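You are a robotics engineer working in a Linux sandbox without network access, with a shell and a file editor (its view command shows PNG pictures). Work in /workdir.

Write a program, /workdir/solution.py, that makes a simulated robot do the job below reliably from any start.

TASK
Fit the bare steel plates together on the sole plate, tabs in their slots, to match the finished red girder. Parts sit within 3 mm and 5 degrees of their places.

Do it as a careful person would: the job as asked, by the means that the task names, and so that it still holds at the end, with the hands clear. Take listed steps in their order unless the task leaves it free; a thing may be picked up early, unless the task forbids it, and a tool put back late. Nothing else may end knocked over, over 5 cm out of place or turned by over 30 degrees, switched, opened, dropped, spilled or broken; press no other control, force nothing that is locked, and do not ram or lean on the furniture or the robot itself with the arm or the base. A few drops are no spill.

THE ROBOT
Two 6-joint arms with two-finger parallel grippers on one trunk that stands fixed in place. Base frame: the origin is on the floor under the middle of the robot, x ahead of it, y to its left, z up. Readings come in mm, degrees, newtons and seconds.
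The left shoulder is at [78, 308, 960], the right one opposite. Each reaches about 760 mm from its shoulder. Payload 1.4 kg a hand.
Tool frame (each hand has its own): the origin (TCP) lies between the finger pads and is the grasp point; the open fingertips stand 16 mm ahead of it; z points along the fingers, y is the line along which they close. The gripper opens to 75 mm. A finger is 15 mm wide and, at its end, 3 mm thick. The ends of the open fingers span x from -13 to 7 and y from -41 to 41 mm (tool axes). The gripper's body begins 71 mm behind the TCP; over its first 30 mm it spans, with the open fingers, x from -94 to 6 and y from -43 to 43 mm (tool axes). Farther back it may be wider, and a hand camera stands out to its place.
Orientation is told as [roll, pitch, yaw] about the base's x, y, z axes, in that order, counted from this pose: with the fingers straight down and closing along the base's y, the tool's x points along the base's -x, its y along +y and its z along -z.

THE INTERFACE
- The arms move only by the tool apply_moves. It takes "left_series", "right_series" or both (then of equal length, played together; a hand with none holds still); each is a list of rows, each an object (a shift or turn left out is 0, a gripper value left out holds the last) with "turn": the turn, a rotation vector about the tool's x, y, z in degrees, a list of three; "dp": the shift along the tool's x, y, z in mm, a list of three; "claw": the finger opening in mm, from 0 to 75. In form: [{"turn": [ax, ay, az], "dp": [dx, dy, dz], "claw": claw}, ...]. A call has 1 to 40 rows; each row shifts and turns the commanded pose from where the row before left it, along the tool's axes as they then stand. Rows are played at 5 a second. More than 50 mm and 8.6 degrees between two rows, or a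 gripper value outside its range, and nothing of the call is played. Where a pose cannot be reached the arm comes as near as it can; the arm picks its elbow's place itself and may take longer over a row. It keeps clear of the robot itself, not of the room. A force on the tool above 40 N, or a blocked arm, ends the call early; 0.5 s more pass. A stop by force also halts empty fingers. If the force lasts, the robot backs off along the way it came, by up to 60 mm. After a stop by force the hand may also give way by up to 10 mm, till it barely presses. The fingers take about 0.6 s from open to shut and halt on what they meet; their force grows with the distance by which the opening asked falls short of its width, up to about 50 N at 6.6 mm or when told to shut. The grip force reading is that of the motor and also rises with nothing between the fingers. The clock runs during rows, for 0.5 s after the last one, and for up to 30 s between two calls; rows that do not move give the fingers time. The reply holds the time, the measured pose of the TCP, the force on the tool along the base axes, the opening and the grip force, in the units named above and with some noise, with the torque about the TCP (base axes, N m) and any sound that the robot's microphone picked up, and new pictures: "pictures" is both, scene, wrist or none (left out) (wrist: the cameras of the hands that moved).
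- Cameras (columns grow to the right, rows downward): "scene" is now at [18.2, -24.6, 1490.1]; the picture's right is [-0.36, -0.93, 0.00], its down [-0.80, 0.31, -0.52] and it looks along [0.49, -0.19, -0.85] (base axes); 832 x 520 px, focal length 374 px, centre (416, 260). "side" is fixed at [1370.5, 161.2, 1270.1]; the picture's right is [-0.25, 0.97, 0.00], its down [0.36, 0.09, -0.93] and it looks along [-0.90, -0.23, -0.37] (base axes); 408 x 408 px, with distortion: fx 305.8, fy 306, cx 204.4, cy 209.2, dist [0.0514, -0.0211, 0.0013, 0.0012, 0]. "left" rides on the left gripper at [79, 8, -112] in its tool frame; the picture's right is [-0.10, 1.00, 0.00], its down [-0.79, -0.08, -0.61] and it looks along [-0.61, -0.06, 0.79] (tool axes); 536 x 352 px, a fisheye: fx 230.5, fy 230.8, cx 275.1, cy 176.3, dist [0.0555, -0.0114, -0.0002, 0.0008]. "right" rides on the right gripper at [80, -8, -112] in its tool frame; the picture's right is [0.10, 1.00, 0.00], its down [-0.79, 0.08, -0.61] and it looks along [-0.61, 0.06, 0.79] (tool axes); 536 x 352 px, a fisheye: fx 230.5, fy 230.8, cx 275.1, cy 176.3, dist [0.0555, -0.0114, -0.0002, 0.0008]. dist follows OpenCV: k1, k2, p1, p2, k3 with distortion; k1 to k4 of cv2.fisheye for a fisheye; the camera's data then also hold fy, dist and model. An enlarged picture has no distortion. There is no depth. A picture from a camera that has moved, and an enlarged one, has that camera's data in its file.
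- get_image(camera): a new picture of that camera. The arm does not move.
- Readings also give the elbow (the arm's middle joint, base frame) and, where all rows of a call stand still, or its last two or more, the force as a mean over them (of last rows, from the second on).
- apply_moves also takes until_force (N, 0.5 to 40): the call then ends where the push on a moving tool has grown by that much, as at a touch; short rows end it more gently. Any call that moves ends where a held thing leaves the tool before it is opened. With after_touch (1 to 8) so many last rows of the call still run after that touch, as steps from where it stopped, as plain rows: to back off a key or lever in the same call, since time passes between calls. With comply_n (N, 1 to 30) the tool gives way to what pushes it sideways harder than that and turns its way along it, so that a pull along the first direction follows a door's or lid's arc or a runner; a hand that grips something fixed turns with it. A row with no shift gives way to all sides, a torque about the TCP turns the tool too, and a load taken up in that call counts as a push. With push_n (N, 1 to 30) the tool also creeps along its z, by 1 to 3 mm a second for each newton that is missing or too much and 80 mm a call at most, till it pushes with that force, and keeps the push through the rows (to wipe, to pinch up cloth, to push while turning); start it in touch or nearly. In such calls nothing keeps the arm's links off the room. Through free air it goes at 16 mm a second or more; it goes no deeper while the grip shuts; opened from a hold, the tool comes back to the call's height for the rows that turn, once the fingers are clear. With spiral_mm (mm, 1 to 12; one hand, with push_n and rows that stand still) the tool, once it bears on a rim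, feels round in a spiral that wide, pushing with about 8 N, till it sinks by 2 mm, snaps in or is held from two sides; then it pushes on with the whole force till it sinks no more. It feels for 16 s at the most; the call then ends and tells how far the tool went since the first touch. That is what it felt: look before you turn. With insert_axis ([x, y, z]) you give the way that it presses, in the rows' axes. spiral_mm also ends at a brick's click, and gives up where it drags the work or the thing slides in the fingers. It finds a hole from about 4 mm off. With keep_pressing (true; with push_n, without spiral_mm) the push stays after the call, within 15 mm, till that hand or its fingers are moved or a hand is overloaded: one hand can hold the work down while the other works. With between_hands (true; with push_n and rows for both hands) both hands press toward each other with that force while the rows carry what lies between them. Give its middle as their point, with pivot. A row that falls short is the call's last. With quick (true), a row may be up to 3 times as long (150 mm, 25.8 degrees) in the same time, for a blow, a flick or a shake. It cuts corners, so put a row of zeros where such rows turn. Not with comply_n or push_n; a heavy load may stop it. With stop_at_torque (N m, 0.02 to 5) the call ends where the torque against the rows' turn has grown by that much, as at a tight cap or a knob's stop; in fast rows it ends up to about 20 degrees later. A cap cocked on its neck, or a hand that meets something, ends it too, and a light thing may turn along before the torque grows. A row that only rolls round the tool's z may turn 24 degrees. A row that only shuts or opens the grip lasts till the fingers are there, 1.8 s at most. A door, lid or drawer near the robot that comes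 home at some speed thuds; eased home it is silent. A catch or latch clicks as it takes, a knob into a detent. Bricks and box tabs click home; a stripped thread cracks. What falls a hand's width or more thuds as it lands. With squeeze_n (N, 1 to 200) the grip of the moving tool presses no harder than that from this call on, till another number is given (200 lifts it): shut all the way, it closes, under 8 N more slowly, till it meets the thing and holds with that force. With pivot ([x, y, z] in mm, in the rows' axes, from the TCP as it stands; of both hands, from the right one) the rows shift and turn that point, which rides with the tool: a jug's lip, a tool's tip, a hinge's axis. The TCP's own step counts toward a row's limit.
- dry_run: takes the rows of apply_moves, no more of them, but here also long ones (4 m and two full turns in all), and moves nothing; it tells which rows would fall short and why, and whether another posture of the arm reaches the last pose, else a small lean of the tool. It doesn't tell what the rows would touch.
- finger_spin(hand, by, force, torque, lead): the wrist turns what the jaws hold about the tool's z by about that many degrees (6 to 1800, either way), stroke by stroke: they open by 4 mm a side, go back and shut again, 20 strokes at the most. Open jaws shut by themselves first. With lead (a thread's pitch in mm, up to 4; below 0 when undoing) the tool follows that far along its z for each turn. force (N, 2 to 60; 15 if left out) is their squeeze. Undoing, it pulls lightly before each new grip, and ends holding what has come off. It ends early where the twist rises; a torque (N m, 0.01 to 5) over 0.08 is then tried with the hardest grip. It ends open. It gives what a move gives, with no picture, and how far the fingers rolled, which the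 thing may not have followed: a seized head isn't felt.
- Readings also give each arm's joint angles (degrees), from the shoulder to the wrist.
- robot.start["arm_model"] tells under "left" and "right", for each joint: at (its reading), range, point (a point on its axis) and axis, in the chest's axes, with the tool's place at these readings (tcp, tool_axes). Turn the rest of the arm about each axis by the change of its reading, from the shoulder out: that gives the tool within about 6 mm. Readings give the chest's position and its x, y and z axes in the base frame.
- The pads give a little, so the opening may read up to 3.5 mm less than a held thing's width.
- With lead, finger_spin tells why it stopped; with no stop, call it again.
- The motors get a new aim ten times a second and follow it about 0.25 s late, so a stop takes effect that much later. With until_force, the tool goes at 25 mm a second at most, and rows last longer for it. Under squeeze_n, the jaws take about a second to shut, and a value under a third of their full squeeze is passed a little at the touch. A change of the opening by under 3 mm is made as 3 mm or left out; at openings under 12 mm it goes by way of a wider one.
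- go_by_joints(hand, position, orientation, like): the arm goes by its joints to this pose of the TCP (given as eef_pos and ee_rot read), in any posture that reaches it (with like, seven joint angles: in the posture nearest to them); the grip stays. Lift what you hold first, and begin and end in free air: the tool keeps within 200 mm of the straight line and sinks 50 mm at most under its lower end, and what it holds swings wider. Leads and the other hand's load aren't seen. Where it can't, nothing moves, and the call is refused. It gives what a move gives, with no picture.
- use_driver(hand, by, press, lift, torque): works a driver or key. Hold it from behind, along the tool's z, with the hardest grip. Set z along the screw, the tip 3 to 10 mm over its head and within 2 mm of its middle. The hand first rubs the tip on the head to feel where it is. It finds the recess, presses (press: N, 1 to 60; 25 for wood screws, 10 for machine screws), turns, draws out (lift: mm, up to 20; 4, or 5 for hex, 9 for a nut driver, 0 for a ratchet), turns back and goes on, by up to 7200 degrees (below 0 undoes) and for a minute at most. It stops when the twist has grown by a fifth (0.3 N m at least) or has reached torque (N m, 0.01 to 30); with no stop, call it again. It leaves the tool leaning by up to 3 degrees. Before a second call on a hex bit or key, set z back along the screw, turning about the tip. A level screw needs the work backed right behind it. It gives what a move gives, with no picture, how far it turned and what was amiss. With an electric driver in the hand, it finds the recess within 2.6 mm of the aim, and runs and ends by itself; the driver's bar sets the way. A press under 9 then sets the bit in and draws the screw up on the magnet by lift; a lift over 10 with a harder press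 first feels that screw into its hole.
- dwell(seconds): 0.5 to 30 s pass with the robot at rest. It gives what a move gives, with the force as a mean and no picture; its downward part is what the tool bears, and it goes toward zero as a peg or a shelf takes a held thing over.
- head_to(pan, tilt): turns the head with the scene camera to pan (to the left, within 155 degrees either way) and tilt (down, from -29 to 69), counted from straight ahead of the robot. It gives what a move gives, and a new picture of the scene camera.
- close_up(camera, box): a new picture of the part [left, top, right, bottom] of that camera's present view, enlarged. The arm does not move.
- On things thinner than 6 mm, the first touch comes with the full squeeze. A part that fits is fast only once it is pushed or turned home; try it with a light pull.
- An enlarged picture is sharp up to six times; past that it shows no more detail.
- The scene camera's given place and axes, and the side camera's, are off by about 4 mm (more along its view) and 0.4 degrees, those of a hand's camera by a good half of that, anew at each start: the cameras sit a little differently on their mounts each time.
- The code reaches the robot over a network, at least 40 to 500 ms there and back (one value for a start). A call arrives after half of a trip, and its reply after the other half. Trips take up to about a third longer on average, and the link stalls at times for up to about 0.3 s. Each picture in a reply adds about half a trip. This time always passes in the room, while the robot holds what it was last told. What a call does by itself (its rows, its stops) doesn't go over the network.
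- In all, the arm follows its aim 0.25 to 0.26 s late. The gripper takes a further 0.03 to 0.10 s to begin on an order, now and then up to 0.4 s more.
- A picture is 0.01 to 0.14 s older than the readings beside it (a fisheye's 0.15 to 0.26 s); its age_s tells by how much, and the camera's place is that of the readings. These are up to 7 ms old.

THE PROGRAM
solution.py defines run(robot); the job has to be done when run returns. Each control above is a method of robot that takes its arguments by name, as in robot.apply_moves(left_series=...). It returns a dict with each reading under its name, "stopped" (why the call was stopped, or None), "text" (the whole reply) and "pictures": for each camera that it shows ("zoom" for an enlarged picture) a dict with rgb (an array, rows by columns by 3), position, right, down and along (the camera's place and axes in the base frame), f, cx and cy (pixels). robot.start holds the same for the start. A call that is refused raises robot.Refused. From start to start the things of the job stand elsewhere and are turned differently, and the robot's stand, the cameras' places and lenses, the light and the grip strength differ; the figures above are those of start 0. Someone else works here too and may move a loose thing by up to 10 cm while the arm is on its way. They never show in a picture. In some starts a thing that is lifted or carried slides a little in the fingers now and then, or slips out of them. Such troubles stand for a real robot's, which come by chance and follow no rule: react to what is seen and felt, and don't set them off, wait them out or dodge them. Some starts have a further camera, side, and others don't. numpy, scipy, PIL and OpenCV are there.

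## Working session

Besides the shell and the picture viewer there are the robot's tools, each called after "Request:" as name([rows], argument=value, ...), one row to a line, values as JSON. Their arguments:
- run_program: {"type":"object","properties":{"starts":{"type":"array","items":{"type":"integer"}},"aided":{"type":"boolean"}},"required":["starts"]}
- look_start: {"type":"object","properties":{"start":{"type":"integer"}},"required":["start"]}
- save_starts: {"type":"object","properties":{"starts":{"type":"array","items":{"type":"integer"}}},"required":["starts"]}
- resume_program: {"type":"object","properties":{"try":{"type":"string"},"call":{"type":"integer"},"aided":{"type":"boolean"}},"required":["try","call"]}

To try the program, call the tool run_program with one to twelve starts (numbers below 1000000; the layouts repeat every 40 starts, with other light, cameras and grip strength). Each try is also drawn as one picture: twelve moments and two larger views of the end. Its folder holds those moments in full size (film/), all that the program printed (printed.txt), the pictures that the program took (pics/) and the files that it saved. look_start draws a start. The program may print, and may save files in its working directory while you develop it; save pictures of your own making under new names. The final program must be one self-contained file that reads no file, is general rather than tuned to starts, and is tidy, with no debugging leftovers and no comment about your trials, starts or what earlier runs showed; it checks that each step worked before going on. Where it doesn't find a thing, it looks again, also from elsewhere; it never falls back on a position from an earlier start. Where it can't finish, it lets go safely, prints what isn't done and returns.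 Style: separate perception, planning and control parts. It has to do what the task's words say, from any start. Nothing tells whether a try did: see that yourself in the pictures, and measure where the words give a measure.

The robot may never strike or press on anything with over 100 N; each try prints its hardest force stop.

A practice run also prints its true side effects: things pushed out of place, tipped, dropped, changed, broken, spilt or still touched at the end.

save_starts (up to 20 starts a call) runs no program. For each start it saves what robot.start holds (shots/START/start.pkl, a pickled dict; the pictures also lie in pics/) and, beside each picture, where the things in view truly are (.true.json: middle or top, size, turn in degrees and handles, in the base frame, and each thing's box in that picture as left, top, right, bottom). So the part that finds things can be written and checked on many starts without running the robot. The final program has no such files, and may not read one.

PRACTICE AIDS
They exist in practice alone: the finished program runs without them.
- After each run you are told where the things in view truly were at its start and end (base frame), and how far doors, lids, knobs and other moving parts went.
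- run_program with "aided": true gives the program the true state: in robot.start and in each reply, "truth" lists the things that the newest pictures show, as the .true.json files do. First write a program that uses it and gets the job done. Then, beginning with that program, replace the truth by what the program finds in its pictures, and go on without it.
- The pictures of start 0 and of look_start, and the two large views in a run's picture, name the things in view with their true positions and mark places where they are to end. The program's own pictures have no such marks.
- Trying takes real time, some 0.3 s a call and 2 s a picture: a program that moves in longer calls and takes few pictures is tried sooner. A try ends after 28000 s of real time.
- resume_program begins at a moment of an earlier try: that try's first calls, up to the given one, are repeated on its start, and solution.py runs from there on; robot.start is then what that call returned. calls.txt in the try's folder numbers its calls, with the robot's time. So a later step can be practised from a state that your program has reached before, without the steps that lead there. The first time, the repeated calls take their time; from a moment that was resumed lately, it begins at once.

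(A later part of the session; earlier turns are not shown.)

```bash
cd /workdir; for d in $(ls -d runs/*|tail -2); do echo $d; tr -s ' ' < $d/out.txt | grep -v ' pic \| hy ' | awk '/HY/{prev="";print;next}{if(prev!="")print prev; prev=$0}END{print prev}' | cut -c1-300; done
```

```text
runs/007_start2
1 sync r [ 335.4 -207.5 955.7 0.2 0.2 -0.1] err [ 0.1 -0.1 0. 0. 0. 0. ] F [0.0, -0.4, -0.1] w 74.9 0.0 
2 r [ 616.6 -217.6 848. 0. -35. 5. ] err [-0.1 -0.8 0.7 -0.2 0. 0. ] F [5.7, 1.1, 0.3] w 20.2 0.1 
 true [ 613. -218.6 848.5 1.4 -35.1 2.9] E [ 2.7 -0.4 -2.3 -0.4 -0.1 1.7] 0.73
4 r [ 640. -216.8 782.7 -1.6 -34.8 7.1] err [-1.9 -2.5 0.9 0.1 0.1 -0.1] F [-6.2, -0.9, 1.2] w 20.2 0.1 
 true [ 635.5 -220.4 784. 0.2 -35. 4.9] E [ 2.8 -0.7 -1.8 -0.5 -0.3 1.7] 0.68
6 r [ 639.8 -216.5 773.2 -1.7 -34.7 7.1] err [-0.8 -2.3 2.3 0.2 -0.1 -0.1] F [-0.4, 0.4, 0.7] w 20.2 0.0 
 true [ 636.6 -220.3 775.7 0.2 -34.9 5. ] E [ 2.8 -1.5 -2.2 -0.5 -0.1 1.8] 0.67
8 r [ 639.8 -213.9 770.5 -1.8 -34.8 7.1] err [-0.7 -2.7 2. 0.4 0.2 -0.1] F [-0.2, 0.3, 1.0] w 20.2 0.1 
 true [ 636.1 -219.8 773.2 0.2 -34.7 4.8] E [ 3. -2.8 -2.3 -0.3 -0. 1.9] 0.67
10 r [ 640.3 -211.7 770.4 -2. -35.1 7.4] err [-0.2 -2.4 1.6 0. -0. 0. ] F [-2.8, -0.8, 0.0] w 20.2 0.1 
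 true [ 637. -217.2 772.7 -0.4 -35.1 5.1] E [ 2.9 -2.8 -2.5 -0.3 0.1 1.9] 0.66
12 r [ 640.3 -211.7 753.4 -2. -35.1 7.4] err [ 3.1 -1.5 12.2 0. -0.9 -0.1] F [-4.4, -0.8, 4.2] w 20.2 0.1 
 true [ 640. -214.6 766.8 -0.2 -35.8 5.2] E [ 2.9 -2.5 -3.3 -0.4 0.2 1.9] 0.66
14 r [ 640.3 -211.7 753.4 -2. -35.1 7.4] err [ 4.4 0.3 12.5 -0.2 -1.2 0.2] F [-1.82, -0.31, 1.97] w 0.0 43.9 
 true [ 641.4 -213.8 766.9 -0.5 -36.3 5.4] E [ 2.7 -1.9 -3.1 -0.4 0.1 1.8] 0.68
16 drag r [ 621.5 -214.8 766. -2.2 -36.3 1.7] err [ 3.1 -1.4 0.3 0.2 -0.9 -0.1] F [4.08, 0.65, -0.74] w 0.0 43.4 
 sole? [656.3 -98.2 741.2 -0.5 -0.9 89.1] [ 0.2 -0. -0.3 1. 0.2 0.2]
17 drag r [ 597.1 -215.6 765.8 -2.5 -35.6 -3.9] err [-0.6 -0.2 -2.8 0.1 0.2 0.3] F [2.62, 0.4, -0.91] w 0.0 43.9 
 sole? [ 638.4 -101.4 736.2 0.6 0.8 83.6] [ 0.1 -0.2 -0.1 0.4 0.3 0.3]
18 drag r [ 578. -217. 768.1 -2.3 -36.4 -9.9] err [-0.3 -0.4 -3. -0.2 0.2 0.4] F [2.56, 0.54, -0.9] w 0.0 44.0 
 sole? [ 631.6 -108. 738.6 -0.1 0.3 77.7] [ 0.1 -0.4 0. 0.2 0.2 0.3]
19 drag r [ 557.2 -216.7 768.7 -2.1 -36.5 -15.7] err [-1.5 -0.6 -2. -0.2 0.2 0.1] F [2.5, 0.06, -0.97] w 0.0 43.4 
 sole? [ 620.8 -114.1 740.6 -0. 0.1 71.7] [ 0. -0.2 -0.2 0.1 -0. 0.1]
20 drag r [ 537.8 -215.1 768. -2. -36.5 -21.2] err [-0.2 -0.5 -3.1 -0.3 0.1 0.5] F [2.23, -0.15, -0.55] w 0.0 43.8 
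 sole? [ 611.6 -118.6 738.8 -0.1 0. 66.6] [ 0. -0.4 -0.1 0.3 0. 0.3]
21 drag r [ 517.3 -212.9 768.8 -1.9 -36.4 -27.1] err [-0.5 -1.4 -3.7 0. 0. -0. ] F [2.16, 0.55, -0.66] w 0.0 43.7 
 sole? [ 600.9 -125.7 739.7 0.1 -0.3 60.4] [ 0.1 -0.4 -0.3 0.7 0.1 0.2]
22 drag r [ 498.5 -209. 769.4 -2.2 -36.3 -32.4] err [-1. -0.9 -2.2 -0.1 -0.2 0.3] F [1.57, 0.5, -0.82] w 0.0 43.4 
 sole? [ 589.3 -129.5 741.2 -0.2 -0. 55.2] [ 0. -0.1 -0.5 0.8 -0.1 0.3]
23 drag r [ 499. -209.2 768.4 -2.1 -36.2 -32.6] err [-1.7 -0.5 -0.9 -0. 0.1 -0. ] F [-0.58, -0.36, 0.18] w 0.0 43.9 
 sole? [ 589.5 -129.7 741.6 0.2 0. 54.8] [ 0. 0.1 -0.5 0.4 0. 0. ]
24 drag r [ 499.6 -209.6 767.2 -2.2 -36.4 -32.4] err [-0.2 0.3 1. 0.5 -0.1 -0.5] F [0.02, 0.03, 0.37] w 0.0 43.7 
 sole? [ 591.9 -129.4 743.2 0. -0.5 54.7] [-0. 0.3 -0.4 0.3 0. -0.3]
25 drag r [ 498.5 -210.4 765.4 -2.6 -36.2 -31.9] err [-0.5 0.5 1.4 0.4 -0.2 -0.2] F [0.15, 0.34, 0.42] w 0.0 43.3 
 sole? [ 589.7 -129.3 740.9 -0.1 -0.1 55.2] [-0. 0.4 -0.5 0.4 0. -0.1]
27 r [ 498. -209.9 766.8 -2.2 -36.4 -32.1] err [0. 0.5 0.4 0. 0. 0. ] F [2.0, -0.5, -1.3] w 0.0 43.8 
28 r [ 498. -209.9 766.8 -2.2 -36.4 -32.1] err [0. 0. 0.1 0. 0. 0. ] F [-0.19, 0.06, 0.25] w 19.9 0.0 
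29 r [ 498. -209.9 826.8 -2.2 -36.4 -32.1] err [-1.7 -0.9 -4.1 -0.4 0.3 0.3] F [-0.1, -0.2, -1.0] w 19.9 0.1 
runs/007_start5
1 sync l [400. 280. 880. 0. -20. 0.] err [ 1.5 0.4 2.3 -0.2 -0.4 0.1] F [0.2, -0.7, 1.4] w 74.9 0.1 
2 l [400. 280. 880. 0. -20. 0.] err [ 0. -0.1 -0.5 -0.1 -0.1 0. ] F [0.44, -0.1, -0.14] w 30.4 0.1 
 true [399.3 277.6 884.5 -5.5 -22.2 3.6] E [-0.8 -2.5 -4.7 4.2 -2.3 -3.2] 0.74
 HY [1 1 1 1 1 1] [0.07, 0.21, 0.28, -0.19, 0.11, 0.35] [-1.87, -2.25, 2.64, -2.54, -4.47, 1.76]
 HY [-1 -1 -1 -1 -1 -1] [-0.13, -0.2, -0.03, -0.17, 0.05, 0.06] [-2.4, -2.79, 2.37, -2.57, -4.65, 1.37]
 HY [ 1 -1 1 -1 1 -1] [-0.04, -0.14, 0.19, -0.14, 0.06, -0.13] [-1.82, -2.66, 2.55, -2.49, -4.43, 1.37]
 HY [-1 1 -1 1 -1 1] [-0.09, 0.22, -0.24, 0.41, -0.08, 0.4] [-2.3, -2.26, 2.15, -1.96, -4.78, 1.8]
 HY [ 1 1 -1 -1 -1 1] [0.24, 0.12, 0.04, -0.36, -0.0, 0.22] [-1.85, -2.22, 2.31, -2.69, -4.7, 1.63]
 HY [-1 -1 1 1 1 -1] [-0.15, -0.1, 0.08, 0.22, 0.07, -0.32] [-2.27, -2.63, 2.53, -2.25, -4.51, 1.1]
16 sync r [ 400. -160. 860. 0. -20. 0.] err [ 1.7 0.9 0.5 0.3 -0. -0.4] F [1.5, 1.1, 0.2] w 74.9 0.0 
17 r [ 400. -160. 860. 0. -20. 0.] err [-0.3 0.2 -0.8 0.1 0.2 -0.1] F [0.61, 0.17, 0.05] w 30.4 0.0 
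 true [ 396.4 -158.5 861.6 -1.2 -20.2 2.8] E [ 2.5 1.4 -3.2 0.3 -0.4 -2.8] 0.68
 HY [1 1 1 1 1 1] [0.21, 0.42, 0.03, -0.02, 0.23, -0.03] [1.16, -0.33, 0.49, 0.15, 0.96, -1.99]
 HY [-1 -1 -1 -1 -1 -1] [0.02, -0.36, 0.19, -0.28, -0.03, -0.04] [0.73, -1.11, 0.55, 0.0, 0.64, -2.04]
 HY [ 1 -1 1 -1 1 -1] [0.25, -0.52, 0.61, -0.41, 0.29, 0.09] [1.3, -1.25, 0.93, -0.11, 1.07, -1.87]
 HY [-1 1 -1 1 -1 1] [-0.23, 0.26, -0.02, -0.08, -0.4, -0.01] [0.53, -0.47, 0.38, 0.18, 0.39, -1.87]
 HY [ 1 1 -1 -1 -1 1] [0.13, 0.33, -0.08, -0.19, -0.12, 0.04] [1.17, -0.25, 0.16, 0.17, 0.58, -1.87]
 HY [-1 -1 1 1 1 -1] [-0.17, -0.02, -0.15, 0.45, 0.18, -0.03] [0.77, -0.8, 0.28, 0.69, 1.15, -1.98]
31 l [250. 450. 950. 0. 0. 0.] err [-0.5 0.6 0.4 -0.2 -0.4 0.1] F [-1.1, -1.4, -0.8] w 30.4 0.1 
lean 21
32 r [ 616.6 -259.9 871.1 -20.3 -0.5 87.2] err [-1.4 0.4 2. -0.5 0. -0. ] F [2.0, 0.5, 1.2] w 36.5 0.1 
 true [ 614.2 -257.4 877. -21.2 0.6 90. ] E [-2.1 -0. -3.5 0.4 0.2 -3. ] 0.59
34 r [ 647.1 -264.1 840.6 -20.6 -1.2 87.2] err [ 0.2 0.9 3.3 -0.3 0.3 -0.1] F [-8.6, -1.8, -0.7] w 36.5 0.2 
 true [ 646.2 -261.8 846.8 -21.1 0.1 89.9] E [-1.8 0.5 -2.3 0.2 0.1 -3. ] 0.59
36 r [ 647.2 -263.8 811.9 -20.8 -1.1 87.2] err [ 0.6 0.8 6.1 -0.3 0.2 -0.1] F [0.8, 0.5, 0.1] w 36.5 0.1 
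 true [ 647.2 -261.8 821.3 -21.3 0.1 89.8] E [-1.5 -0.1 -2.5 0.2 0.1 -3. ] 0.58
38 close r [ 647.2 -263.8 811.9 -20.8 -1.1 87.2] err [-5. -0.1 0.8 1.2 0. 0.1] F [0.14, 0.18, 1.17] w 12.2 14.5 
 true [ 641.9 -262.4 815.3 -19.6 0.1 90.2] E [-1.8 0.1 -2. -0.1 0.2 -3.1] 0.53
41 lift0 r [ 666.8 -263.6 854.3 -26.9 -1.5 87.4] err [-23.8 1.1 -38. 7.2 0.3 0.2] F [10.1, 1.1, -6.0] w 11.8 12.8 
 at [ 642.3 -260.7 818.2 -19.7 0.1 90.4]
42 lift6 r [ 664.5 -263.7 859.8 -26.9 -1.5 87.4] err [-21.8 1.3 -41.7 7.1 0.2 0.2] F [10.9, 2.1, -6.2] w 11.5 11.5 
 at [ 642. -260.6 820. -19.8 -0. 90.4]
43 lift12 r [ 662.2 -263.7 865.2 -26.9 -1.5 87.4] err [-21.7 0.6 -38.5 6.7 0.1 0.2] F [3.6, 0.4, -5.2] w 9.6 26.3 
 at [ 639.8 -261.3 828.6 -20.2 -0.1 90.4]
44 lift18 r [ 659.9 -263.7 870.7 -26.9 -1.5 87.4] err [-19.3 0.7 -43.5 6.6 0. 0.2] F [6.5, 0.7, -7.0] w 9.6 26.6 
 at [ 639.9 -261.2 829.1 -20.3 -0.2 90.4]
45 lift24 r [ 657.6 -263.8 876.2 -26.9 -1.5 87.4] err [-17.1 1.5 -48.1 6.2 -0.1 0.4] F [14.0, 1.4, -8.7] w 9.9 27.4 
 at [ 639.8 -260.5 830. -20.7 -0.3 90.6]
46 lift30 r [ 655.2 -263.8 881.6 -26.9 -1.5 87.4] err [-15.6 1.9 -51.3 6.2 -0.2 0.5] F [5.3, -0.7, -9.3] w 9.0 22.5 
 at [ 638.9 -260.1 832.2 -20.7 -0.4 90.7]
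47 lift40 r [ 651.4 -263.9 890.7 -26.9 -1.5 87.4] err [ 0.7 1.7 1.9 -0. -0.9 0.4] F [0.1, 0.3, -0.2] w 0.0 18.7 stopped in row 3 (right hand): the held thing left the tool; the commanded pose is now the measured one stopped in row 3 (right hand): the held thing left the tool; the commanded pose is n
 at [ 651.2 -260.4 894.5 -26.9 -0.8 90.5]
48 lift60 r [ 643.6 -264. 909. -26.8 -1.5 87.4] err [ 1.3 -1.9 -3.8 0.2 0. -0.3] F [8.5, 2.3, 0.6] w 0.0 18.0 
 at [ 644. -264.1 907.1 -26.6 0.1 89.8]
49 r [ 643.6 -264. 909. -26.8 -1.5 87.4] err [ 0.7 -0.7 -3.3 0.2 0. -0.2] F [2.23, 0.19, 0.07] w 0.0 17.5 
 true [ 643.6 -264.7 908.5 -26.7 -0.2 89.8] E [-0.3 -0.2 -2.3 0.1 0.2 -2.9] 0.55
52 r [ 400. -240. 880. 0. 0. 90.] err [ 0.9 -0.3 -1.3 -0.1 0.1 -0.2] F [2.6, 1.0, -0.6] w 0.0 18.0 
53 hyload r [ 400. -240. 880. 0. 0. 90.] err [ 0.1 2.5 -1.6 0.1 -0.1 -0.1] F [2.0, 1.8, 0.2] w 0.0 18.6 
 HY [0.32, 0.35, -0.13, -0.16, -0.13, 0.42] [0.73, -0.67, 0.31, -0.05, 0.11, -1.94] pred [0.0, 1.51, 1.06, -0.24, -0.78, 0.0]
55 hyload r [ 400. -240. 880. 0. 0. 90.] err [-1.4 -1.6 2.8 0. 0.4 0.1] F [-0.2, -0.2, -0.3] w 0.0 18.2 
 HY [0.0, -0.47, 0.06, 0.53, 0.38, -0.1] [0.13, -1.53, 0.2, 1.08, 0.66, -2.55] pred [0.0, 1.51, 1.06, -0.24, -0.78, 0.0]
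57 r [ 400. -160. 900. 0. -30. 0.] err [ 0.2 0.2 -0.8 -0.3 0.3 0.2] F [2.8, 1.3, -0.1] w 0.0 18.8 
58 hyload r [ 400. -160. 900. 0. -30. 0.] err [ 0.9 1.6 -0.3 0.2 0. -0.3] F [1.2, 0.0, 1.3] w 0.0 18.4 
 HY [0.13, 0.31, -0.28, -0.02, 0.01, 0.37] [1.38, -0.46, 0.18, 0.25, 1.03, -1.47] pred [0.0, 1.73, 1.55, 3.79, -1.07, -0.0]
60 hyload r [ 400. -160. 900. 0. -30. 0.] err [-0.6 -1.1 0.5 -0.3 0. 0. ] F [2.4, 1.2, 0.5] w 0.0 18.9 
 HY [0.01, -0.15, 0.03, 0.23, 0.28, 0.03] [0.94, -0.94, 0.59, 0.58, 1.25, -1.98] pred [0.0, 1.73, 1.55, 3.79, -1.07, -0.0]
```

```bash
cd /workdir; ls -la . src dev runs; cat src/00_head.py src/10_shapes.py
```

```text
.:
total 72
drwxr-xr-x  9 agent agent  4096 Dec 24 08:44 .
drwxr-xr-x 22 root  root   4096 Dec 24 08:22 ..
drwxr-xr-x  2 agent agent  4096 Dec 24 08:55 dev
drwxr-xr-x  2 agent agent  4096 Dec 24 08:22 pics
drwxr-xr-x  8 agent agent  4096 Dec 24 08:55 runs
drwxr-xr-x 42 agent agent  4096 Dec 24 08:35 shots
-rw-r--r--  1 agent agent 33879 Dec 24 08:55 solution.py
drwxr-xr-x  2 agent agent  4096 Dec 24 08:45 src
drwxr-xr-x  3 agent agent  4096 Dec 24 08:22 start0
drwxr-xr-x  2 agent agent  4096 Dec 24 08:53 v

dev:
total 96
drwxr-xr-x 2 agent agent 4096 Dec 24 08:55 .
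drwxr-xr-x 9 agent agent 4096 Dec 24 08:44 ..
-rw-r--r-- 1 agent agent 2308 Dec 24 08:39 base0.py
-rw-r--r-- 1 agent agent 5439 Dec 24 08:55 base1.py
-rw-r--r-- 1 agent agent 1076 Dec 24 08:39 e1.py
-rw-r--r-- 1 agent agent 2192 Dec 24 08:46 e2.py
-rw-r--r-- 1 agent agent 1853 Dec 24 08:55 e3.py
-rw-r--r-- 1 agent agent  120 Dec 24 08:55 e34.py
-rw-r--r-- 1 agent agent 1207 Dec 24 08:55 e4.py
-rw-r--r-- 1 agent agent  707 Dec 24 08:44 f1.py
-rw-r--r-- 1 agent agent  504 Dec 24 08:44 f2.py
-rw-r--r-- 1 agent agent 1779 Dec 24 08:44 f3.py
-rw-r--r-- 1 agent agent  744 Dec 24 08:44 f4.py
-rw-r--r-- 1 agent agent 1618 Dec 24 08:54 f5.py
-rw-r--r-- 1 agent agent  855 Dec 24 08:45 k1.py
-rw-r--r-- 1 agent agent  746 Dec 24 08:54 k2.py
-rw-r--r-- 1 agent agent  573 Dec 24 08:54 k3.py
-rw-r--r-- 1 agent agent 1929 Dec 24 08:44 lib.py
-rw-r--r-- 1 agent agent  633 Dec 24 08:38 m1.py
-rw-r--r-- 1 agent agent 2013 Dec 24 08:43 m2.py
-rw-r--r-- 1 agent agent  657 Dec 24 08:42 sh.py
-rw-r--r-- 1 agent agent 1074 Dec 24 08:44 tab.py
-rw-r--r-- 1 agent agent 1478 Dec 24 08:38 u.py

runs:
total 32
drwxr-xr-x 8 agent agent 4096 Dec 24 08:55 .
drwxr-xr-x 9 agent agent 4096 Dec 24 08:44 ..
drwxr-xr-x 3 agent agent 4096 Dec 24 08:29 002_start1
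drwxr-xr-x 4 agent agent 4096 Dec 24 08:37 004_start0
drwxr-xr-x 4 agent agent 4096 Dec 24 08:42 005_start1
drwxr-xr-x 4 agent agent 4096 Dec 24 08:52 006_start1
drwxr-xr-x 4 agent agent 4096 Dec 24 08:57 007_start2
drwxr-xr-x 4 agent agent 4096 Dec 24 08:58 007_start5

src:
total 40
drwxr-xr-x 2 agent agent  4096 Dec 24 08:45 .
drwxr-xr-x 9 agent agent  4096 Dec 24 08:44 ..
-rw-r--r-- 1 agent agent  2300 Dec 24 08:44 00_head.py
-rw-r--r-- 1 agent agent  8844 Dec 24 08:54 10_shapes.py
-rw-r--r-- 1 agent agent 10215 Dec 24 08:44 20_vision.py
-rw-r--r-- 1 agent agent  3905 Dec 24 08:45 40_kin.py
"""Builds a tab-and-slot girder from loose steel plates with two soft arms.

Perception fits the edges of plate models to the pictures of the head and hand
cameras, planning chooses arms, grasps and paths, and control servoes each
plate into its slots and checks the result.
"""
import itertools

import cv2
import numpy as np
from scipy import ndimage
from scipy.spatial.transform import Rotation

# ---------------------------------------------------------------------------
# Geometry (millimetres and degrees; poses are 4 x 4 matrices)
# ---------------------------------------------------------------------------

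UP = np.array([0.0, 0.0, 1.0])
FINGERS_DOWN = np.diag([-1.0, 1.0, -1.0, 1.0])


def unit(vector):
    return vector / np.maximum(np.linalg.norm(vector, axis=-1, keepdims=True), 1e-12)


def pose(position=(0, 0, 0), turn=(0, 0, 0)):
    """The pose with this position and rotation vector."""
    matrix = np.eye(4)
    matrix[:3, :3] = cv2.Rodrigues(np.radians(np.asarray(turn, float)))[0]
    matrix[:3, 3] = position
    return matrix


def level_pose(x, y, z, yaw=0.0):
    return pose((x, y, z), (0, 0, yaw))


def inverse(matrix):
    result = np.eye(4)
    result[:3, :3] = matrix[:3, :3].T
    result[:3, 3] = -matrix[:3, :3].T @ matrix[:3, 3]
    return result


def twist(matrix):
    """Position and rotation vector of a pose, as six numbers."""
    return np.r_[matrix[:3, 3], Rotation.from_matrix(matrix[:3, :3]).as_rotvec(degrees=True)]


def offset(origin, target):
    """Where target lies in the axes of origin, as a twist."""
    return twist(inverse(origin) @ target)


def apply(matrix, points):
    return np.asarray(points, float) @ matrix[:3, :3].T + matrix[:3, 3]


def yaw_of(matrix):
    return float(np.degrees(np.arctan2(matrix[1, 0], matrix[0, 0])))


def tilt_of(matrix):
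    return float(np.degrees(np.arccos(np.clip(matrix[2, 2], -1, 1))))


def raised(matrix, height):
    return pose(UP * height) @ matrix


def between(start, end, share):
    """The pose that lies this share of the straight way from start to end."""
    result = start @ pose(turn=offset(start, end)[3:] * share)
    result[:3, 3] += (end[:3, 3] - start[:3, 3]) * share
    return result


def wrapped(angle, period=360.0):
    return (angle + period / 2) % period - period / 2


# ---------------------------------------------------------------------------
# Models of the plates and their racks
# ---------------------------------------------------------------------------

GAUGE = 6.0
SLOT = 7.0
CHAMFER = 2.0
TAB_CHAMFER = 1.5
UPRIGHT = pose(turn=(90, 0, 0))


class Prism:
    """A counter-clockwise outline with holes, extruded along its frame's z."""

    CELL = 0.5
    RIM = 30.0

    def __init__(self, outline, holes, thickness, frame):
        self.loops = [np.array(outline, float)] + [np.array(hole, float)[::-1] for hole in holes]
        self.frame, self.half = frame, thickness / 2
        self.low = np.r_[self.loops[0].min(0), -self.half]
        self.high = np.r_[self.loops[0].max(0), self.half]
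        self.is_box = len(outline) == 4 and not holes
        self.corner = self.low[:2] - self.RIM
        size = np.ceil((self.high[:2] + self.RIM - self.corner) / self.CELL).astype(int)
        across, along = np.meshgrid(*[self.corner[i] + (np.arange(size[i]) + 0.5) * self.CELL for i in (0, 1)],
                                    indexing="ij")
        solid = np.zeros(size, bool)
        for loop in self.loops:
            for a, b in zip(loop, np.roll(loop, -1, 0)):
                if a[1] != b[1]:
                    crossing = a[0] + (along - a[1]) * (b[0] - a[0]) / (b[1] - a[1])
                    solid ^= ((a[1] > along) != (b[1] > along)) & (across < crossing)
        self.field = self.CELL * np.where(solid, 0.5 - ndimage.distance_transform_edt(solid),
                                          ndimage.distance_transform_edt(~solid) - 0.5)

    def outline_distance(self, points):
        cells = ((points[..., :2] - self.corner) / self.CELL).astype(int)
        cells = np.clip(cells, 0, np.array(self.field.shape) - 1)
        return self.field[cells[..., 0], cells[..., 1]]

    def distance(self, points):
        """Signed distance of points in the prism's frame; exact up to RIM."""
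        flat, deep = self.outline_distance(points), np.abs(points[..., 2]) - self.half
        return np.hypot(np.maximum(flat, 0), np.maximum(deep, 0)) + np.minimum(np.maximum(flat, deep), 0)

    def hides(self, eye, points, skin=0.2):
        """Which of the points the prism hides from the eye, all in its frame."""
        rays = eye - points
        rays[np.abs(rays) < 1e-9] = 1e-9
        first, second = (self.low + skin - points) / rays, (self.high - skin - points) / rays
        enter = np.maximum(np.minimum(first, second).max(1), 0)
        leave = np.minimum(np.maximum(first, second).min(1), 1)
        hidden = enter < leave
        if not self.is_box and hidden.any():
            shares = np.linspace(enter[hidden], leave[hidden], 14).T
            probes = points[hidden, None] + shares[..., None] * rays[hidden, None]
            hidden[hidden] = (self.outline_distance(probes) < -0.3).any(1)
        return hidden

    def edges(self):
        """Yields each sharp edge: its ends, and the normal and span of both its faces."""
        depth = UP * self.half
        for loop in self.loops:
            corners = np.c_[loop, np.zeros(len(loop))]
            sides = np.roll(corners, -1, 0) - corners
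            normals = unit(np.cross(sides, UP))
            for i, (corner, side, normal) in enumerate(zip(corners, sides, normals)):
                for sign in (1, -1):
                    yield (corner + sign * depth, corner + side + sign * depth,
                           sign * UP, -8 * normal, normal, -2 * sign * depth)
                if normal @ normals[i - 1] < 0.8:
                    yield corner - depth, corner + depth, normal, side, normals[i - 1], -sides[i - 1]


class Shape:
    """A rigid set of prisms, with points a millimetre apart along their edges."""

    def __init__(self, name, *prisms):
        self.name, self.prisms = name, prisms
        points, vectors, order = [], [], []
        for prism in prisms:
            for start, end, *faces in prism.edges():
                count = max(1, int(np.linalg.norm(end - start) - 1))
                steps = np.arange(count) - (count - 1) / 2
                points.append(apply(prism.frame, (start + end) / 2 + steps[:, None] * unit(end - start)))
                vectors.append(np.tile(np.array([unit(end - start), *faces]) @ prism.frame[:3, :3].T, (count, 1, 1)))
                order.append(np.arange(count) - count // 2)
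        self.points, self.order = np.concatenate(points), np.concatenate(order)
        vectors = np.concatenate(vectors)
        self.tangents, self.normals, self.spans = vectors[:, 0], vectors[:, 1::2], vectors[:, 2::2]
        self.low, self.high = self.points.min(0), self.points.max(0)
        self.middle = (self.low + self.high) / 2
        self.outline = self.points[self.order % 8 == 0]

    def distance(self, points):
        return np.min([prism.distance(apply(inverse(prism.frame), points)) for prism in self.prisms], axis=0)


def rectangle(x, y, length, width):
    return [(x + i * length / 2, y + j * width / 2) for i, j in ((-1, -1), (1, -1), (1, 1), (-1, 1))]


def circle(x, y, diameter):
    angles = np.radians(np.arange(0, 360, 22.5))
    return list(zip(x + diameter / 2 * np.cos(angles), y + diameter / 2 * np.sin(angles)))


def tab(x, width, root, tip):
    """Corners of a chamfered tab, in counter-clockwise order."""
    way = np.sign(root - tip)
    flank = [(width / 2, root), (width / 2, tip + way * TAB_CHAMFER), (width / 2 - TAB_CHAMFER, tip)]
    return [(x - way * a, b) for a, b in flank] + [(x + way * a, b) for a, b in flank[::-1]]


def notch(x, mouth, end):
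    """Corners of an open slot with a chamfered mouth, in counter-clockwise order."""
    way = np.sign(end - mouth)
    flank = [(SLOT / 2 + CHAMFER, mouth), (SLOT / 2, mouth + way * CHAMFER), (SLOT / 2, end)]
    return [(x - way * a, b) for a, b in flank] + [(x + way * a, b) for a, b in flank[::-1]]


def block(x, y, z, length, width, height, holes=()):
    return Prism(rectangle(0, 0, length, width), holes, height, pose((x, y, z + height / 2)))


def upright_plate(name, outline, holes=()):
    return Shape(name, Prism(outline, holes, GAUGE, UPRIGHT))


def rack(name, length, width, rail_places, rail_length):
    rails = [block(x, y + side * 8, 8, rail_length, 8, 20) for x, y in rail_places for side in (-1, 1)]
    return Shape(name, block(0, 0, 0, length, width, 8), *rails)


SOLE = Shape("sole plate", block(0, 0, 0, 260, 110, 10,
                                 [rectangle(x, 0, 25, SLOT) for x in (-85, 85)]
                                 + [rectangle(x, y, SLOT, 21) for x in (-114, 114) for y in (-28, 28)]))
FLANGE = Shape("flange plate", block(0, 0, 0, 219, 58, GAUGE,
                                     [rectangle(x, 0, 19, SLOT) for x in (-30, 30)]
                                     + [rectangle(x, y, SLOT, 13) for x in (-80, 80) for y in (-16, 16)]))
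WEB = upright_plate("web", [(-110, 9), *tab(-85, 24, 9, 0), *tab(85, 24, 9, 0), (110, 9), (110, 73),
                            *notch(60, 73, 40.3), *tab(30, 18, 73, 78.4), *notch(0, 73, 40.3),
                            *tab(-30, 18, 73, 78.4), *notch(-60, 73, 40.3), (-110, 73)])
STIFFENER = upright_plate("stiffener", [(-50, 0), *notch(0, 0, 33), (50, 0), (50, 14),
                                        (28, 63.4), (-28, 63.4), (-50, 14)])
END_PLATE = upright_plate("end plate", [(-50, 9), *tab(-28, 20, 9, 0), *tab(28, 20, 9, 0), (50, 9), (50, 91),
                                        (-50, 91)], [circle(x, z, 14) for x in (-30, 30) for z in (30.7, 69)])
CLEAT = upright_plate("cleat", [(-28, 5.4), *tab(-16, 12, 5.4, 0), *tab(16, 12, 5.4, 0), (28, 5.4), (28, 57.4),
                                *notch(0, 57.4, 24.5), (-28, 57.4)], [circle(x, 41.4, 11) for x in (-17, 17)])
GUSSET = upright_plate("gusset", [(-35, 0), *notch(20, 0, 21), (36, 0), (36, 46), (7, 46), (-35, 7.5)])

PLATE_RACK = rack("plate rack", 124, 250, [(0, y) for y in range(-100, 101, 50)], 90)
CLEAT_RACK = rack("cleat rack", 110, 200, [(0, y) for y in range(-75, 76, 50)], 70)
WEB_RACK = rack("web rack", 250, 56, [(-85, 0), (85, 0)], 50)
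BEARER = Shape("bearer", block(0, 0, 0, 180, 76, 8), *[block(x, 0, 8, 15, 72, 14) for x in (-55, 55)])


class Node:
    """A frame that hangs on a parent frame, with or without a shape."""

    def __init__(self, shape=None, local=None, parent=None):
        self.shape, self.parent = shape, parent
        self.local = np.eye(4) if local is None else local

    @property
    def world(self):
        return self.local if self.parent is None else self.parent.world @ self.local

    def hang_on(self, parent):
        self.local = self.world if parent is None else inverse(parent.world) @ self.world
        self.parent = parent

    def rides_on(self, other):
        return self is other or (self.parent is not None and self.parent.rides_on(other))
```

```bash
cd /workdir; cat src/20_vision.py src/40_kin.py
```

```text
# ---------------------------------------------------------------------------
# Perception: fitting model edges to pictures
# ---------------------------------------------------------------------------

DIRECTIONS = 12


def edge_maps(image, spread):
    """For each of DIRECTIONS edge normals, how clear an edge lies near each pixel (0 to 1)."""
    dx, dy = cv2.Scharr(image, -1, 1, 0, scale=1 / 32), cv2.Scharr(image, -1, 0, 1, scale=1 / 32)
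    xx, xy, yy = (dx * dx).mean(2), (dx * dy).mean(2), (dy * dy).mean(2)
    strength = np.sqrt(xx + yy)
    ridge = np.maximum(strength - 0.8 * cv2.blur(strength, (7, 7)), 0)
    clarity = ridge ** 2 / (ridge ** 2 + 3.0)
    norm = np.hypot(xx - yy, 2 * xy) + 1e-6
    cos2, sin2 = (xx - yy) / norm, 2 * xy / norm
    disc = cv2.getStructuringElement(cv2.MORPH_ELLIPSE, (2 * spread + 1, 2 * spread + 1))
    maps = []
    for angle in np.arange(DIRECTIONS) * 2 * np.pi / DIRECTIONS:
        agreement = np.clip((cos2 * float(np.cos(angle)) + sin2 * float(np.sin(angle)) - 0.75) / 0.2, 0, 1)
        maps.append(cv2.blur(cv2.dilate(clarity * agreement, disc), (3, 3)))
    return np.array(maps)


def direction_bins(normals):
    return np.round(np.arctan2(normals[:, 1], normals[:, 0]) * DIRECTIONS / np.pi).astype(int) % DIRECTIONS


def camera_pose(picture):
    axes = np.array([picture["right"], picture["down"], picture["along"]], float).T
    return pose(picture["position"], Rotation.from_matrix(axes).as_rotvec(degrees=True))


class View:
    """A picture together with the frame of the camera that took it."""

    def __init__(self, picture, camera):
        self.camera = camera
        self.image = cv2.GaussianBlur(np.asarray(picture["rgb"], np.float32), (0, 0), 0.7)
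        self.size = np.array(self.image.shape[1::-1])
        self.focal = np.array([picture["f"], picture.get("fy", picture["f"])], float)
        self.centre = np.array([picture["cx"], picture["cy"]]) - 0.5
        self.fisheye = np.array(picture["dist"]) if picture.get("model") == "fisheye" else None
        self.usable = np.zeros(self.image.shape[:2], np.uint8)
        self.usable[3:-3, 3:-3] = 1
        if self.fisheye is not None:
            rows, columns = np.indices(self.usable.shape)
            self.usable[np.hypot(columns - self.centre[0], rows - self.centre[1]) > 0.47 * self.size[0]] = 0

    def pixels(self, points):
        """Projects points that are given in the camera's frame."""
        if self.fisheye is None:
            return points[..., :2] / np.maximum(points[..., 2:], 1e-3) * self.focal + self.centre
        radius = np.maximum(np.hypot(points[..., 0], points[..., 1]), 1e-9)
        angle = np.arctan2(radius, points[..., 2])
        bent = angle * np.polyval([*self.fisheye[::-1], 1], np.minimum(angle, 1.6) ** 2)
        return points[..., :2] * (bent / radius)[..., None] * self.focal + self.centre

    def project(self, points):
        return self.pixels(apply(inverse(self.camera.world), points))

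    def shows(self, pixels):
        cells = np.clip(np.round(pixels), 0, self.size - 1).astype(int)
        return self.usable[cells[..., 1], cells[..., 0]] > 0

    def mask_out(self, points):
        """Leaves out the part of the picture that the hull of these points covers."""
        pixels = np.clip(self.project(points), -1e4, 1e4).astype(np.int32)
        cv2.fillConvexPoly(self.usable, cv2.convexHull(pixels), 0)

    def colours(self, pixels):
        pixels = pixels.astype(np.float32)
        return cv2.remap(self.image, pixels[..., 0], pixels[..., 1], cv2.INTER_CUBIC, borderMode=cv2.BORDER_REPLICATE)


class Contour:
    """The edge points of one body that a view should show, and the picture's edges near them."""

    def __init__(self, view, body, blockers, spacing=4.0):
        self.view, self.body = view, body
        shape = body.shape
        relative = inverse(view.camera.world) @ body.world
        facing = np.einsum("nfk,nk->nf", shape.normals, inverse(relative)[:3, 3] - shape.points) > 0
        index = np.flatnonzero(facing.any(1))
        pixels = view.pixels(apply(relative, shape.points[index]))
        along = view.pixels(apply(relative, shape.points[index] + shape.tangents[index])) - pixels
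        stride = 2 ** np.clip(np.round(np.log2(spacing / (np.linalg.norm(along, axis=1) + 1e-6))), 0, 8)
        keep = view.shows(pixels) & (shape.order[index] % stride == 0) & (stride <= 8 * spacing)
        index, pixels, along = index[keep], pixels[keep], unit(along[keep])
        normals = np.c_[-along[:, 1], along[:, 0]]
        beyond = view.pixels(apply(relative, shape.points[index, None] + shape.spans[index])) - pixels[:, None]
        sliver = (facing[index] & (np.abs(np.einsum("nfk,nk->nf", beyond, normals)) < 2.0)).any(1)
        keep = ~(sliver & facing[index].all(1))
        points = apply(body.world, shape.points[index])
        for blocker in blockers:
            for prism in blocker.shape.prisms:
                into = inverse(blocker.world @ prism.frame)
                keep[keep] = ~prism.hides(apply(into, view.camera.world[:3, 3]), apply(into, points[keep]))
        self.points, self.normals = shape.points[index[keep]], normals[keep]
        self.trust = np.where(sliver[keep], 0.4, 1.0)
        self.levels = self.merits = None

    def pixels(self):
        return self.view.project(apply(self.body.world, self.points))

    def find_edges(self, reach):
        """Notes the clearest edges of the picture within reach pixels across each point."""
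        steps = np.arange(-reach - 1.5, reach + 1.75, 0.5)
        pixels = self.pixels()
        line = pixels[:, None] + steps[:, None] * self.normals[:, None]
        aside = self.normals[:, None, ::-1] * (1.3, -1.3)
        profile = sum(self.view.colours(line + side * aside) for side in (-1, 0, 1)) / 3
        slope = np.sqrt(((profile[:, 3:] - profile[:, :-3]) ** 2).mean(2)) / 1.5
        before, here, after = slope[:, :-2], slope[:, 1:-1], slope[:, 2:]
        peaks = np.where((here > before) & (here >= after) & (here > 1.8), here, 0)
        shift = (steps[1:-4] + 0.75) + 0.25 * (after - before) / np.maximum(2 * here - before - after, 1e-3)
        best = np.argsort(-peaks, axis=1)[:, :4]
        strength = np.take_along_axis(peaks, best, 1)
        self.levels = (pixels * self.normals).sum(1)[:, None] + np.take_along_axis(shift * (peaks > 0), best, 1)
        self.merits = strength ** 2 / (strength ** 2 + 12.0)

    def match(self, tolerance):
        """Each point's distance to its likeliest edge in pixels, and how well the two agree (0 to 1)."""
        gaps = self.levels - (self.pixels() * self.normals).sum(1)[:, None]
        agreement = self.merits / (1 + (gaps / tolerance) ** 2) ** 2
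        best = agreement.argmax(1)[:, None]
        return np.take_along_axis(gaps, best, 1)[:, 0], np.take_along_axis(agreement, best, 1)[:, 0]

    def jacobian(self, nodes):
        """How each point moves across its edge as each of the nodes shifts and turns."""
        points = apply(self.body.world, self.points)
        nudged = self.view.project(points[:, None] + 0.01 * np.eye(3)) - self.view.project(points)[:, None]
        slope = np.einsum("nak,nk->na", nudged, self.normals) / 0.01
        columns = []
        for node in nodes:
            sign = int(self.body.rides_on(node)) - int(self.view.camera.rides_on(node))
            local = sign * slope @ node.world[:3, :3]
            columns += [local, np.radians(np.cross(apply(inverse(node.world), points), local))]
        return np.hstack(columns)


def contours_of(views, bodies, blockers, spacing=4.0):
    found = [Contour(view, body, blockers, spacing) for view in views for body in bodies]
    return [contour for contour in found if len(contour.points)]


class Fit:
    """Moves frames until the bodies' edges lie on those of the pictures.

    doubts maps each frame that may move to the standard deviations of its six
    coordinates; they count from expected, or else from where the frame is now.
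    """

    def __init__(self, views, bodies, blockers, doubts, reaches=(8, 4, 2), expected=None):
        self.nodes = list(doubts)
        self.expected = [(expected or {}).get(node, node.local) for node in self.nodes]
        self.stiffness = np.array([doubts[node] for node in self.nodes], float).ravel() ** -2
        self.information = np.diag(self.stiffness)
        for stage, reach in enumerate(reaches):
            if stage in (0, len(reaches) - 1):
                self.contours = contours_of(views, bodies, blockers)
            for contour in self.contours:
                contour.find_edges(reach + 1)
            if self.nodes and self.contours:
                jacobian = np.vstack([contour.jacobian(self.nodes) for contour in self.contours])
                for share in (0.9, 0.8, 0.7, 0.6, 0.5):
                    self.improve(jacobian, reach * share)

    def improve(self, jacobian, tolerance):
        gaps, weights = np.hstack([contour.match(tolerance) for contour in self.contours])
        weights = weights * np.hstack([contour.trust for contour in self.contours]) / tolerance ** 2
        strain = np.hstack([offset(node.local, start) for node, start in zip(self.nodes, self.expected)])
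        self.information = jacobian.T @ (jacobian * weights[:, None]) + np.diag(self.stiffness)
        step = np.linalg.solve(self.information, jacobian.T @ (weights * gaps) + self.stiffness * strain)
        for node, move in zip(self.nodes, step.reshape(-1, 6)):
            node.local = node.local @ pose(move[:3], move[3:])

    def support(self, *bodies):
        """The share of the bodies' edge points (of all, if none is named) that lie on an edge."""
        chosen = [contour for contour in self.contours if not bodies or contour.body in bodies]
        hits = sum(float((contour.match(1.6)[1] * contour.trust).sum()) for contour in chosen)
        return hits / (sum(float(contour.trust.sum()) for contour in chosen) + 3.0)

    def count(self, body):
        return sum(len(contour.points) for contour in self.contours if contour.body is body)

    def doubt(self, node):
        first = 6 * self.nodes.index(node)
        return np.sqrt(np.diag(np.linalg.inv(self.information))[first:first + 6])


# ---------------------------------------------------------------------------
# Planning: kinematics
# ---------------------------------------------------------------------------

MOVING_JOINTS = [0, 1, 3, 4, 5, 6]


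class Kinematics:
    """One arm: a base turn, three parallel joints, a wrist swing and a roll."""

    def __init__(self, start, side):
        model = start["arm_model"][side]
        chest = np.eye(4)
        chest[:3, :3], chest[:3, 3] = np.array(start["chest axes"]).T, start["chest position"]
        self.at = np.array(model["at"], float)[MOVING_JOINTS]
        self.limits = np.array(model["range"], float)[MOVING_JOINTS]
        self.points = apply(chest, np.array(model["point"])[MOVING_JOINTS])
        self.axes = unit(np.array(model["axis"])[MOVING_JOINTS] @ chest[:3, :3].T)
        turn = Rotation.from_matrix(np.array(model["tool_axes"]).T).as_rotvec(degrees=True)
        self.tool = chest @ pose(model["tcp"], turn)
        wrist = self.points[5] + self.axes[5] * ((self.points[4] - self.points[5]) @ self.axes[5])
        self.wrist = apply(inverse(self.tool), wrist)
        self.base = np.r_[self.points[0, :2], self.points[1, 2]]
        self.shoulder = np.linalg.norm(self.points[1] - self.base)
        self.upper, self.fore, self.link = np.linalg.norm(np.diff([*self.points[1:4], wrist], axis=0), axis=1)
        swing_axis = np.cross(wrist - self.points[3], self.axes[1])
        self.signs = np.sign([self.axes[0, 2], 1, 1, 1, self.axes[4] @ swing_axis, self.axes[5] @ self.tool[:3, 2]])
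        self.zero = self.at - self.signs * self.angles(self.tool)[0]

    def angles(self, tools):
        """Geometric joint angles with the elbow up, and the reach that is left in millimetres."""
        ahead = tools[..., :3, 2]
        wrist = tools[..., :3, 3] + tools[..., :3, :3] @ self.wrist - self.base
        radial = unit(wrist * (1, 1, 0))
        normal = np.cross(UP, radial)
        swing = (ahead * normal).sum(-1)
        link = unit(ahead - swing[..., None] * normal)
        target = wrist - self.link * link
        out, up = (target * radial).sum(-1) - self.shoulder, target[..., 2]
        span = np.hypot(out, up)
        bend = np.arccos(np.clip((span ** 2 - self.upper ** 2 - self.fore ** 2) / (2 * self.upper * self.fore), -1, 1))
        lean = np.arctan2(out, up) - np.arctan2(self.fore * np.sin(bend), self.upper + self.fore * np.cos(bend))
        pitch = np.pi - np.arctan2((link * radial).sum(-1), -link[..., 2]) - lean - bend
        back = np.cross(normal, link)
        roll = np.arctan2(-(back * tools[..., :3, 1]).sum(-1), (back * tools[..., :3, 0]).sum(-1))
        angles = [np.arctan2(radial[..., 1], radial[..., 0]), lean, bend, pitch, np.arcsin(np.clip(swing, -1, 1)), roll]
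        return np.degrees(np.stack(angles, -1)), self.upper + self.fore - span

    def joints(self, tools):
        return self.zero + self.signs * self.angles(tools)[0]

    def slack(self, tools):
        """Roughly how many millimetres the tool could still move before the arm is at a limit."""
        angles, spare = self.angles(tools)
        joints = self.zero + self.signs * angles
        room = np.minimum(joints - self.limits[:, 0], self.limits[:, 1] - joints)
        return np.minimum((room * (3, 3, 3, 2.5, 2, 3)).min(-1), spare - 4)

    def forward(self, joints):
        """The tool's pose, and its twist in tool axes for a degree of each joint."""
        moved, lines = np.eye(4), []
        for point, axis, angle in zip(self.points, self.axes, joints - self.at):
            lines.append((apply(moved, point), moved[:3, :3] @ axis))
            moved = moved @ pose(point, axis * angle) @ pose(-point)
        tool = moved @ self.tool
        columns = [np.r_[np.radians(np.cross(axis, tool[:3, 3] - point)) @ tool[:3, :3], axis @ tool[:3, :3]]
                   for point, axis in lines]
        return tool, np.array(columns).T
```

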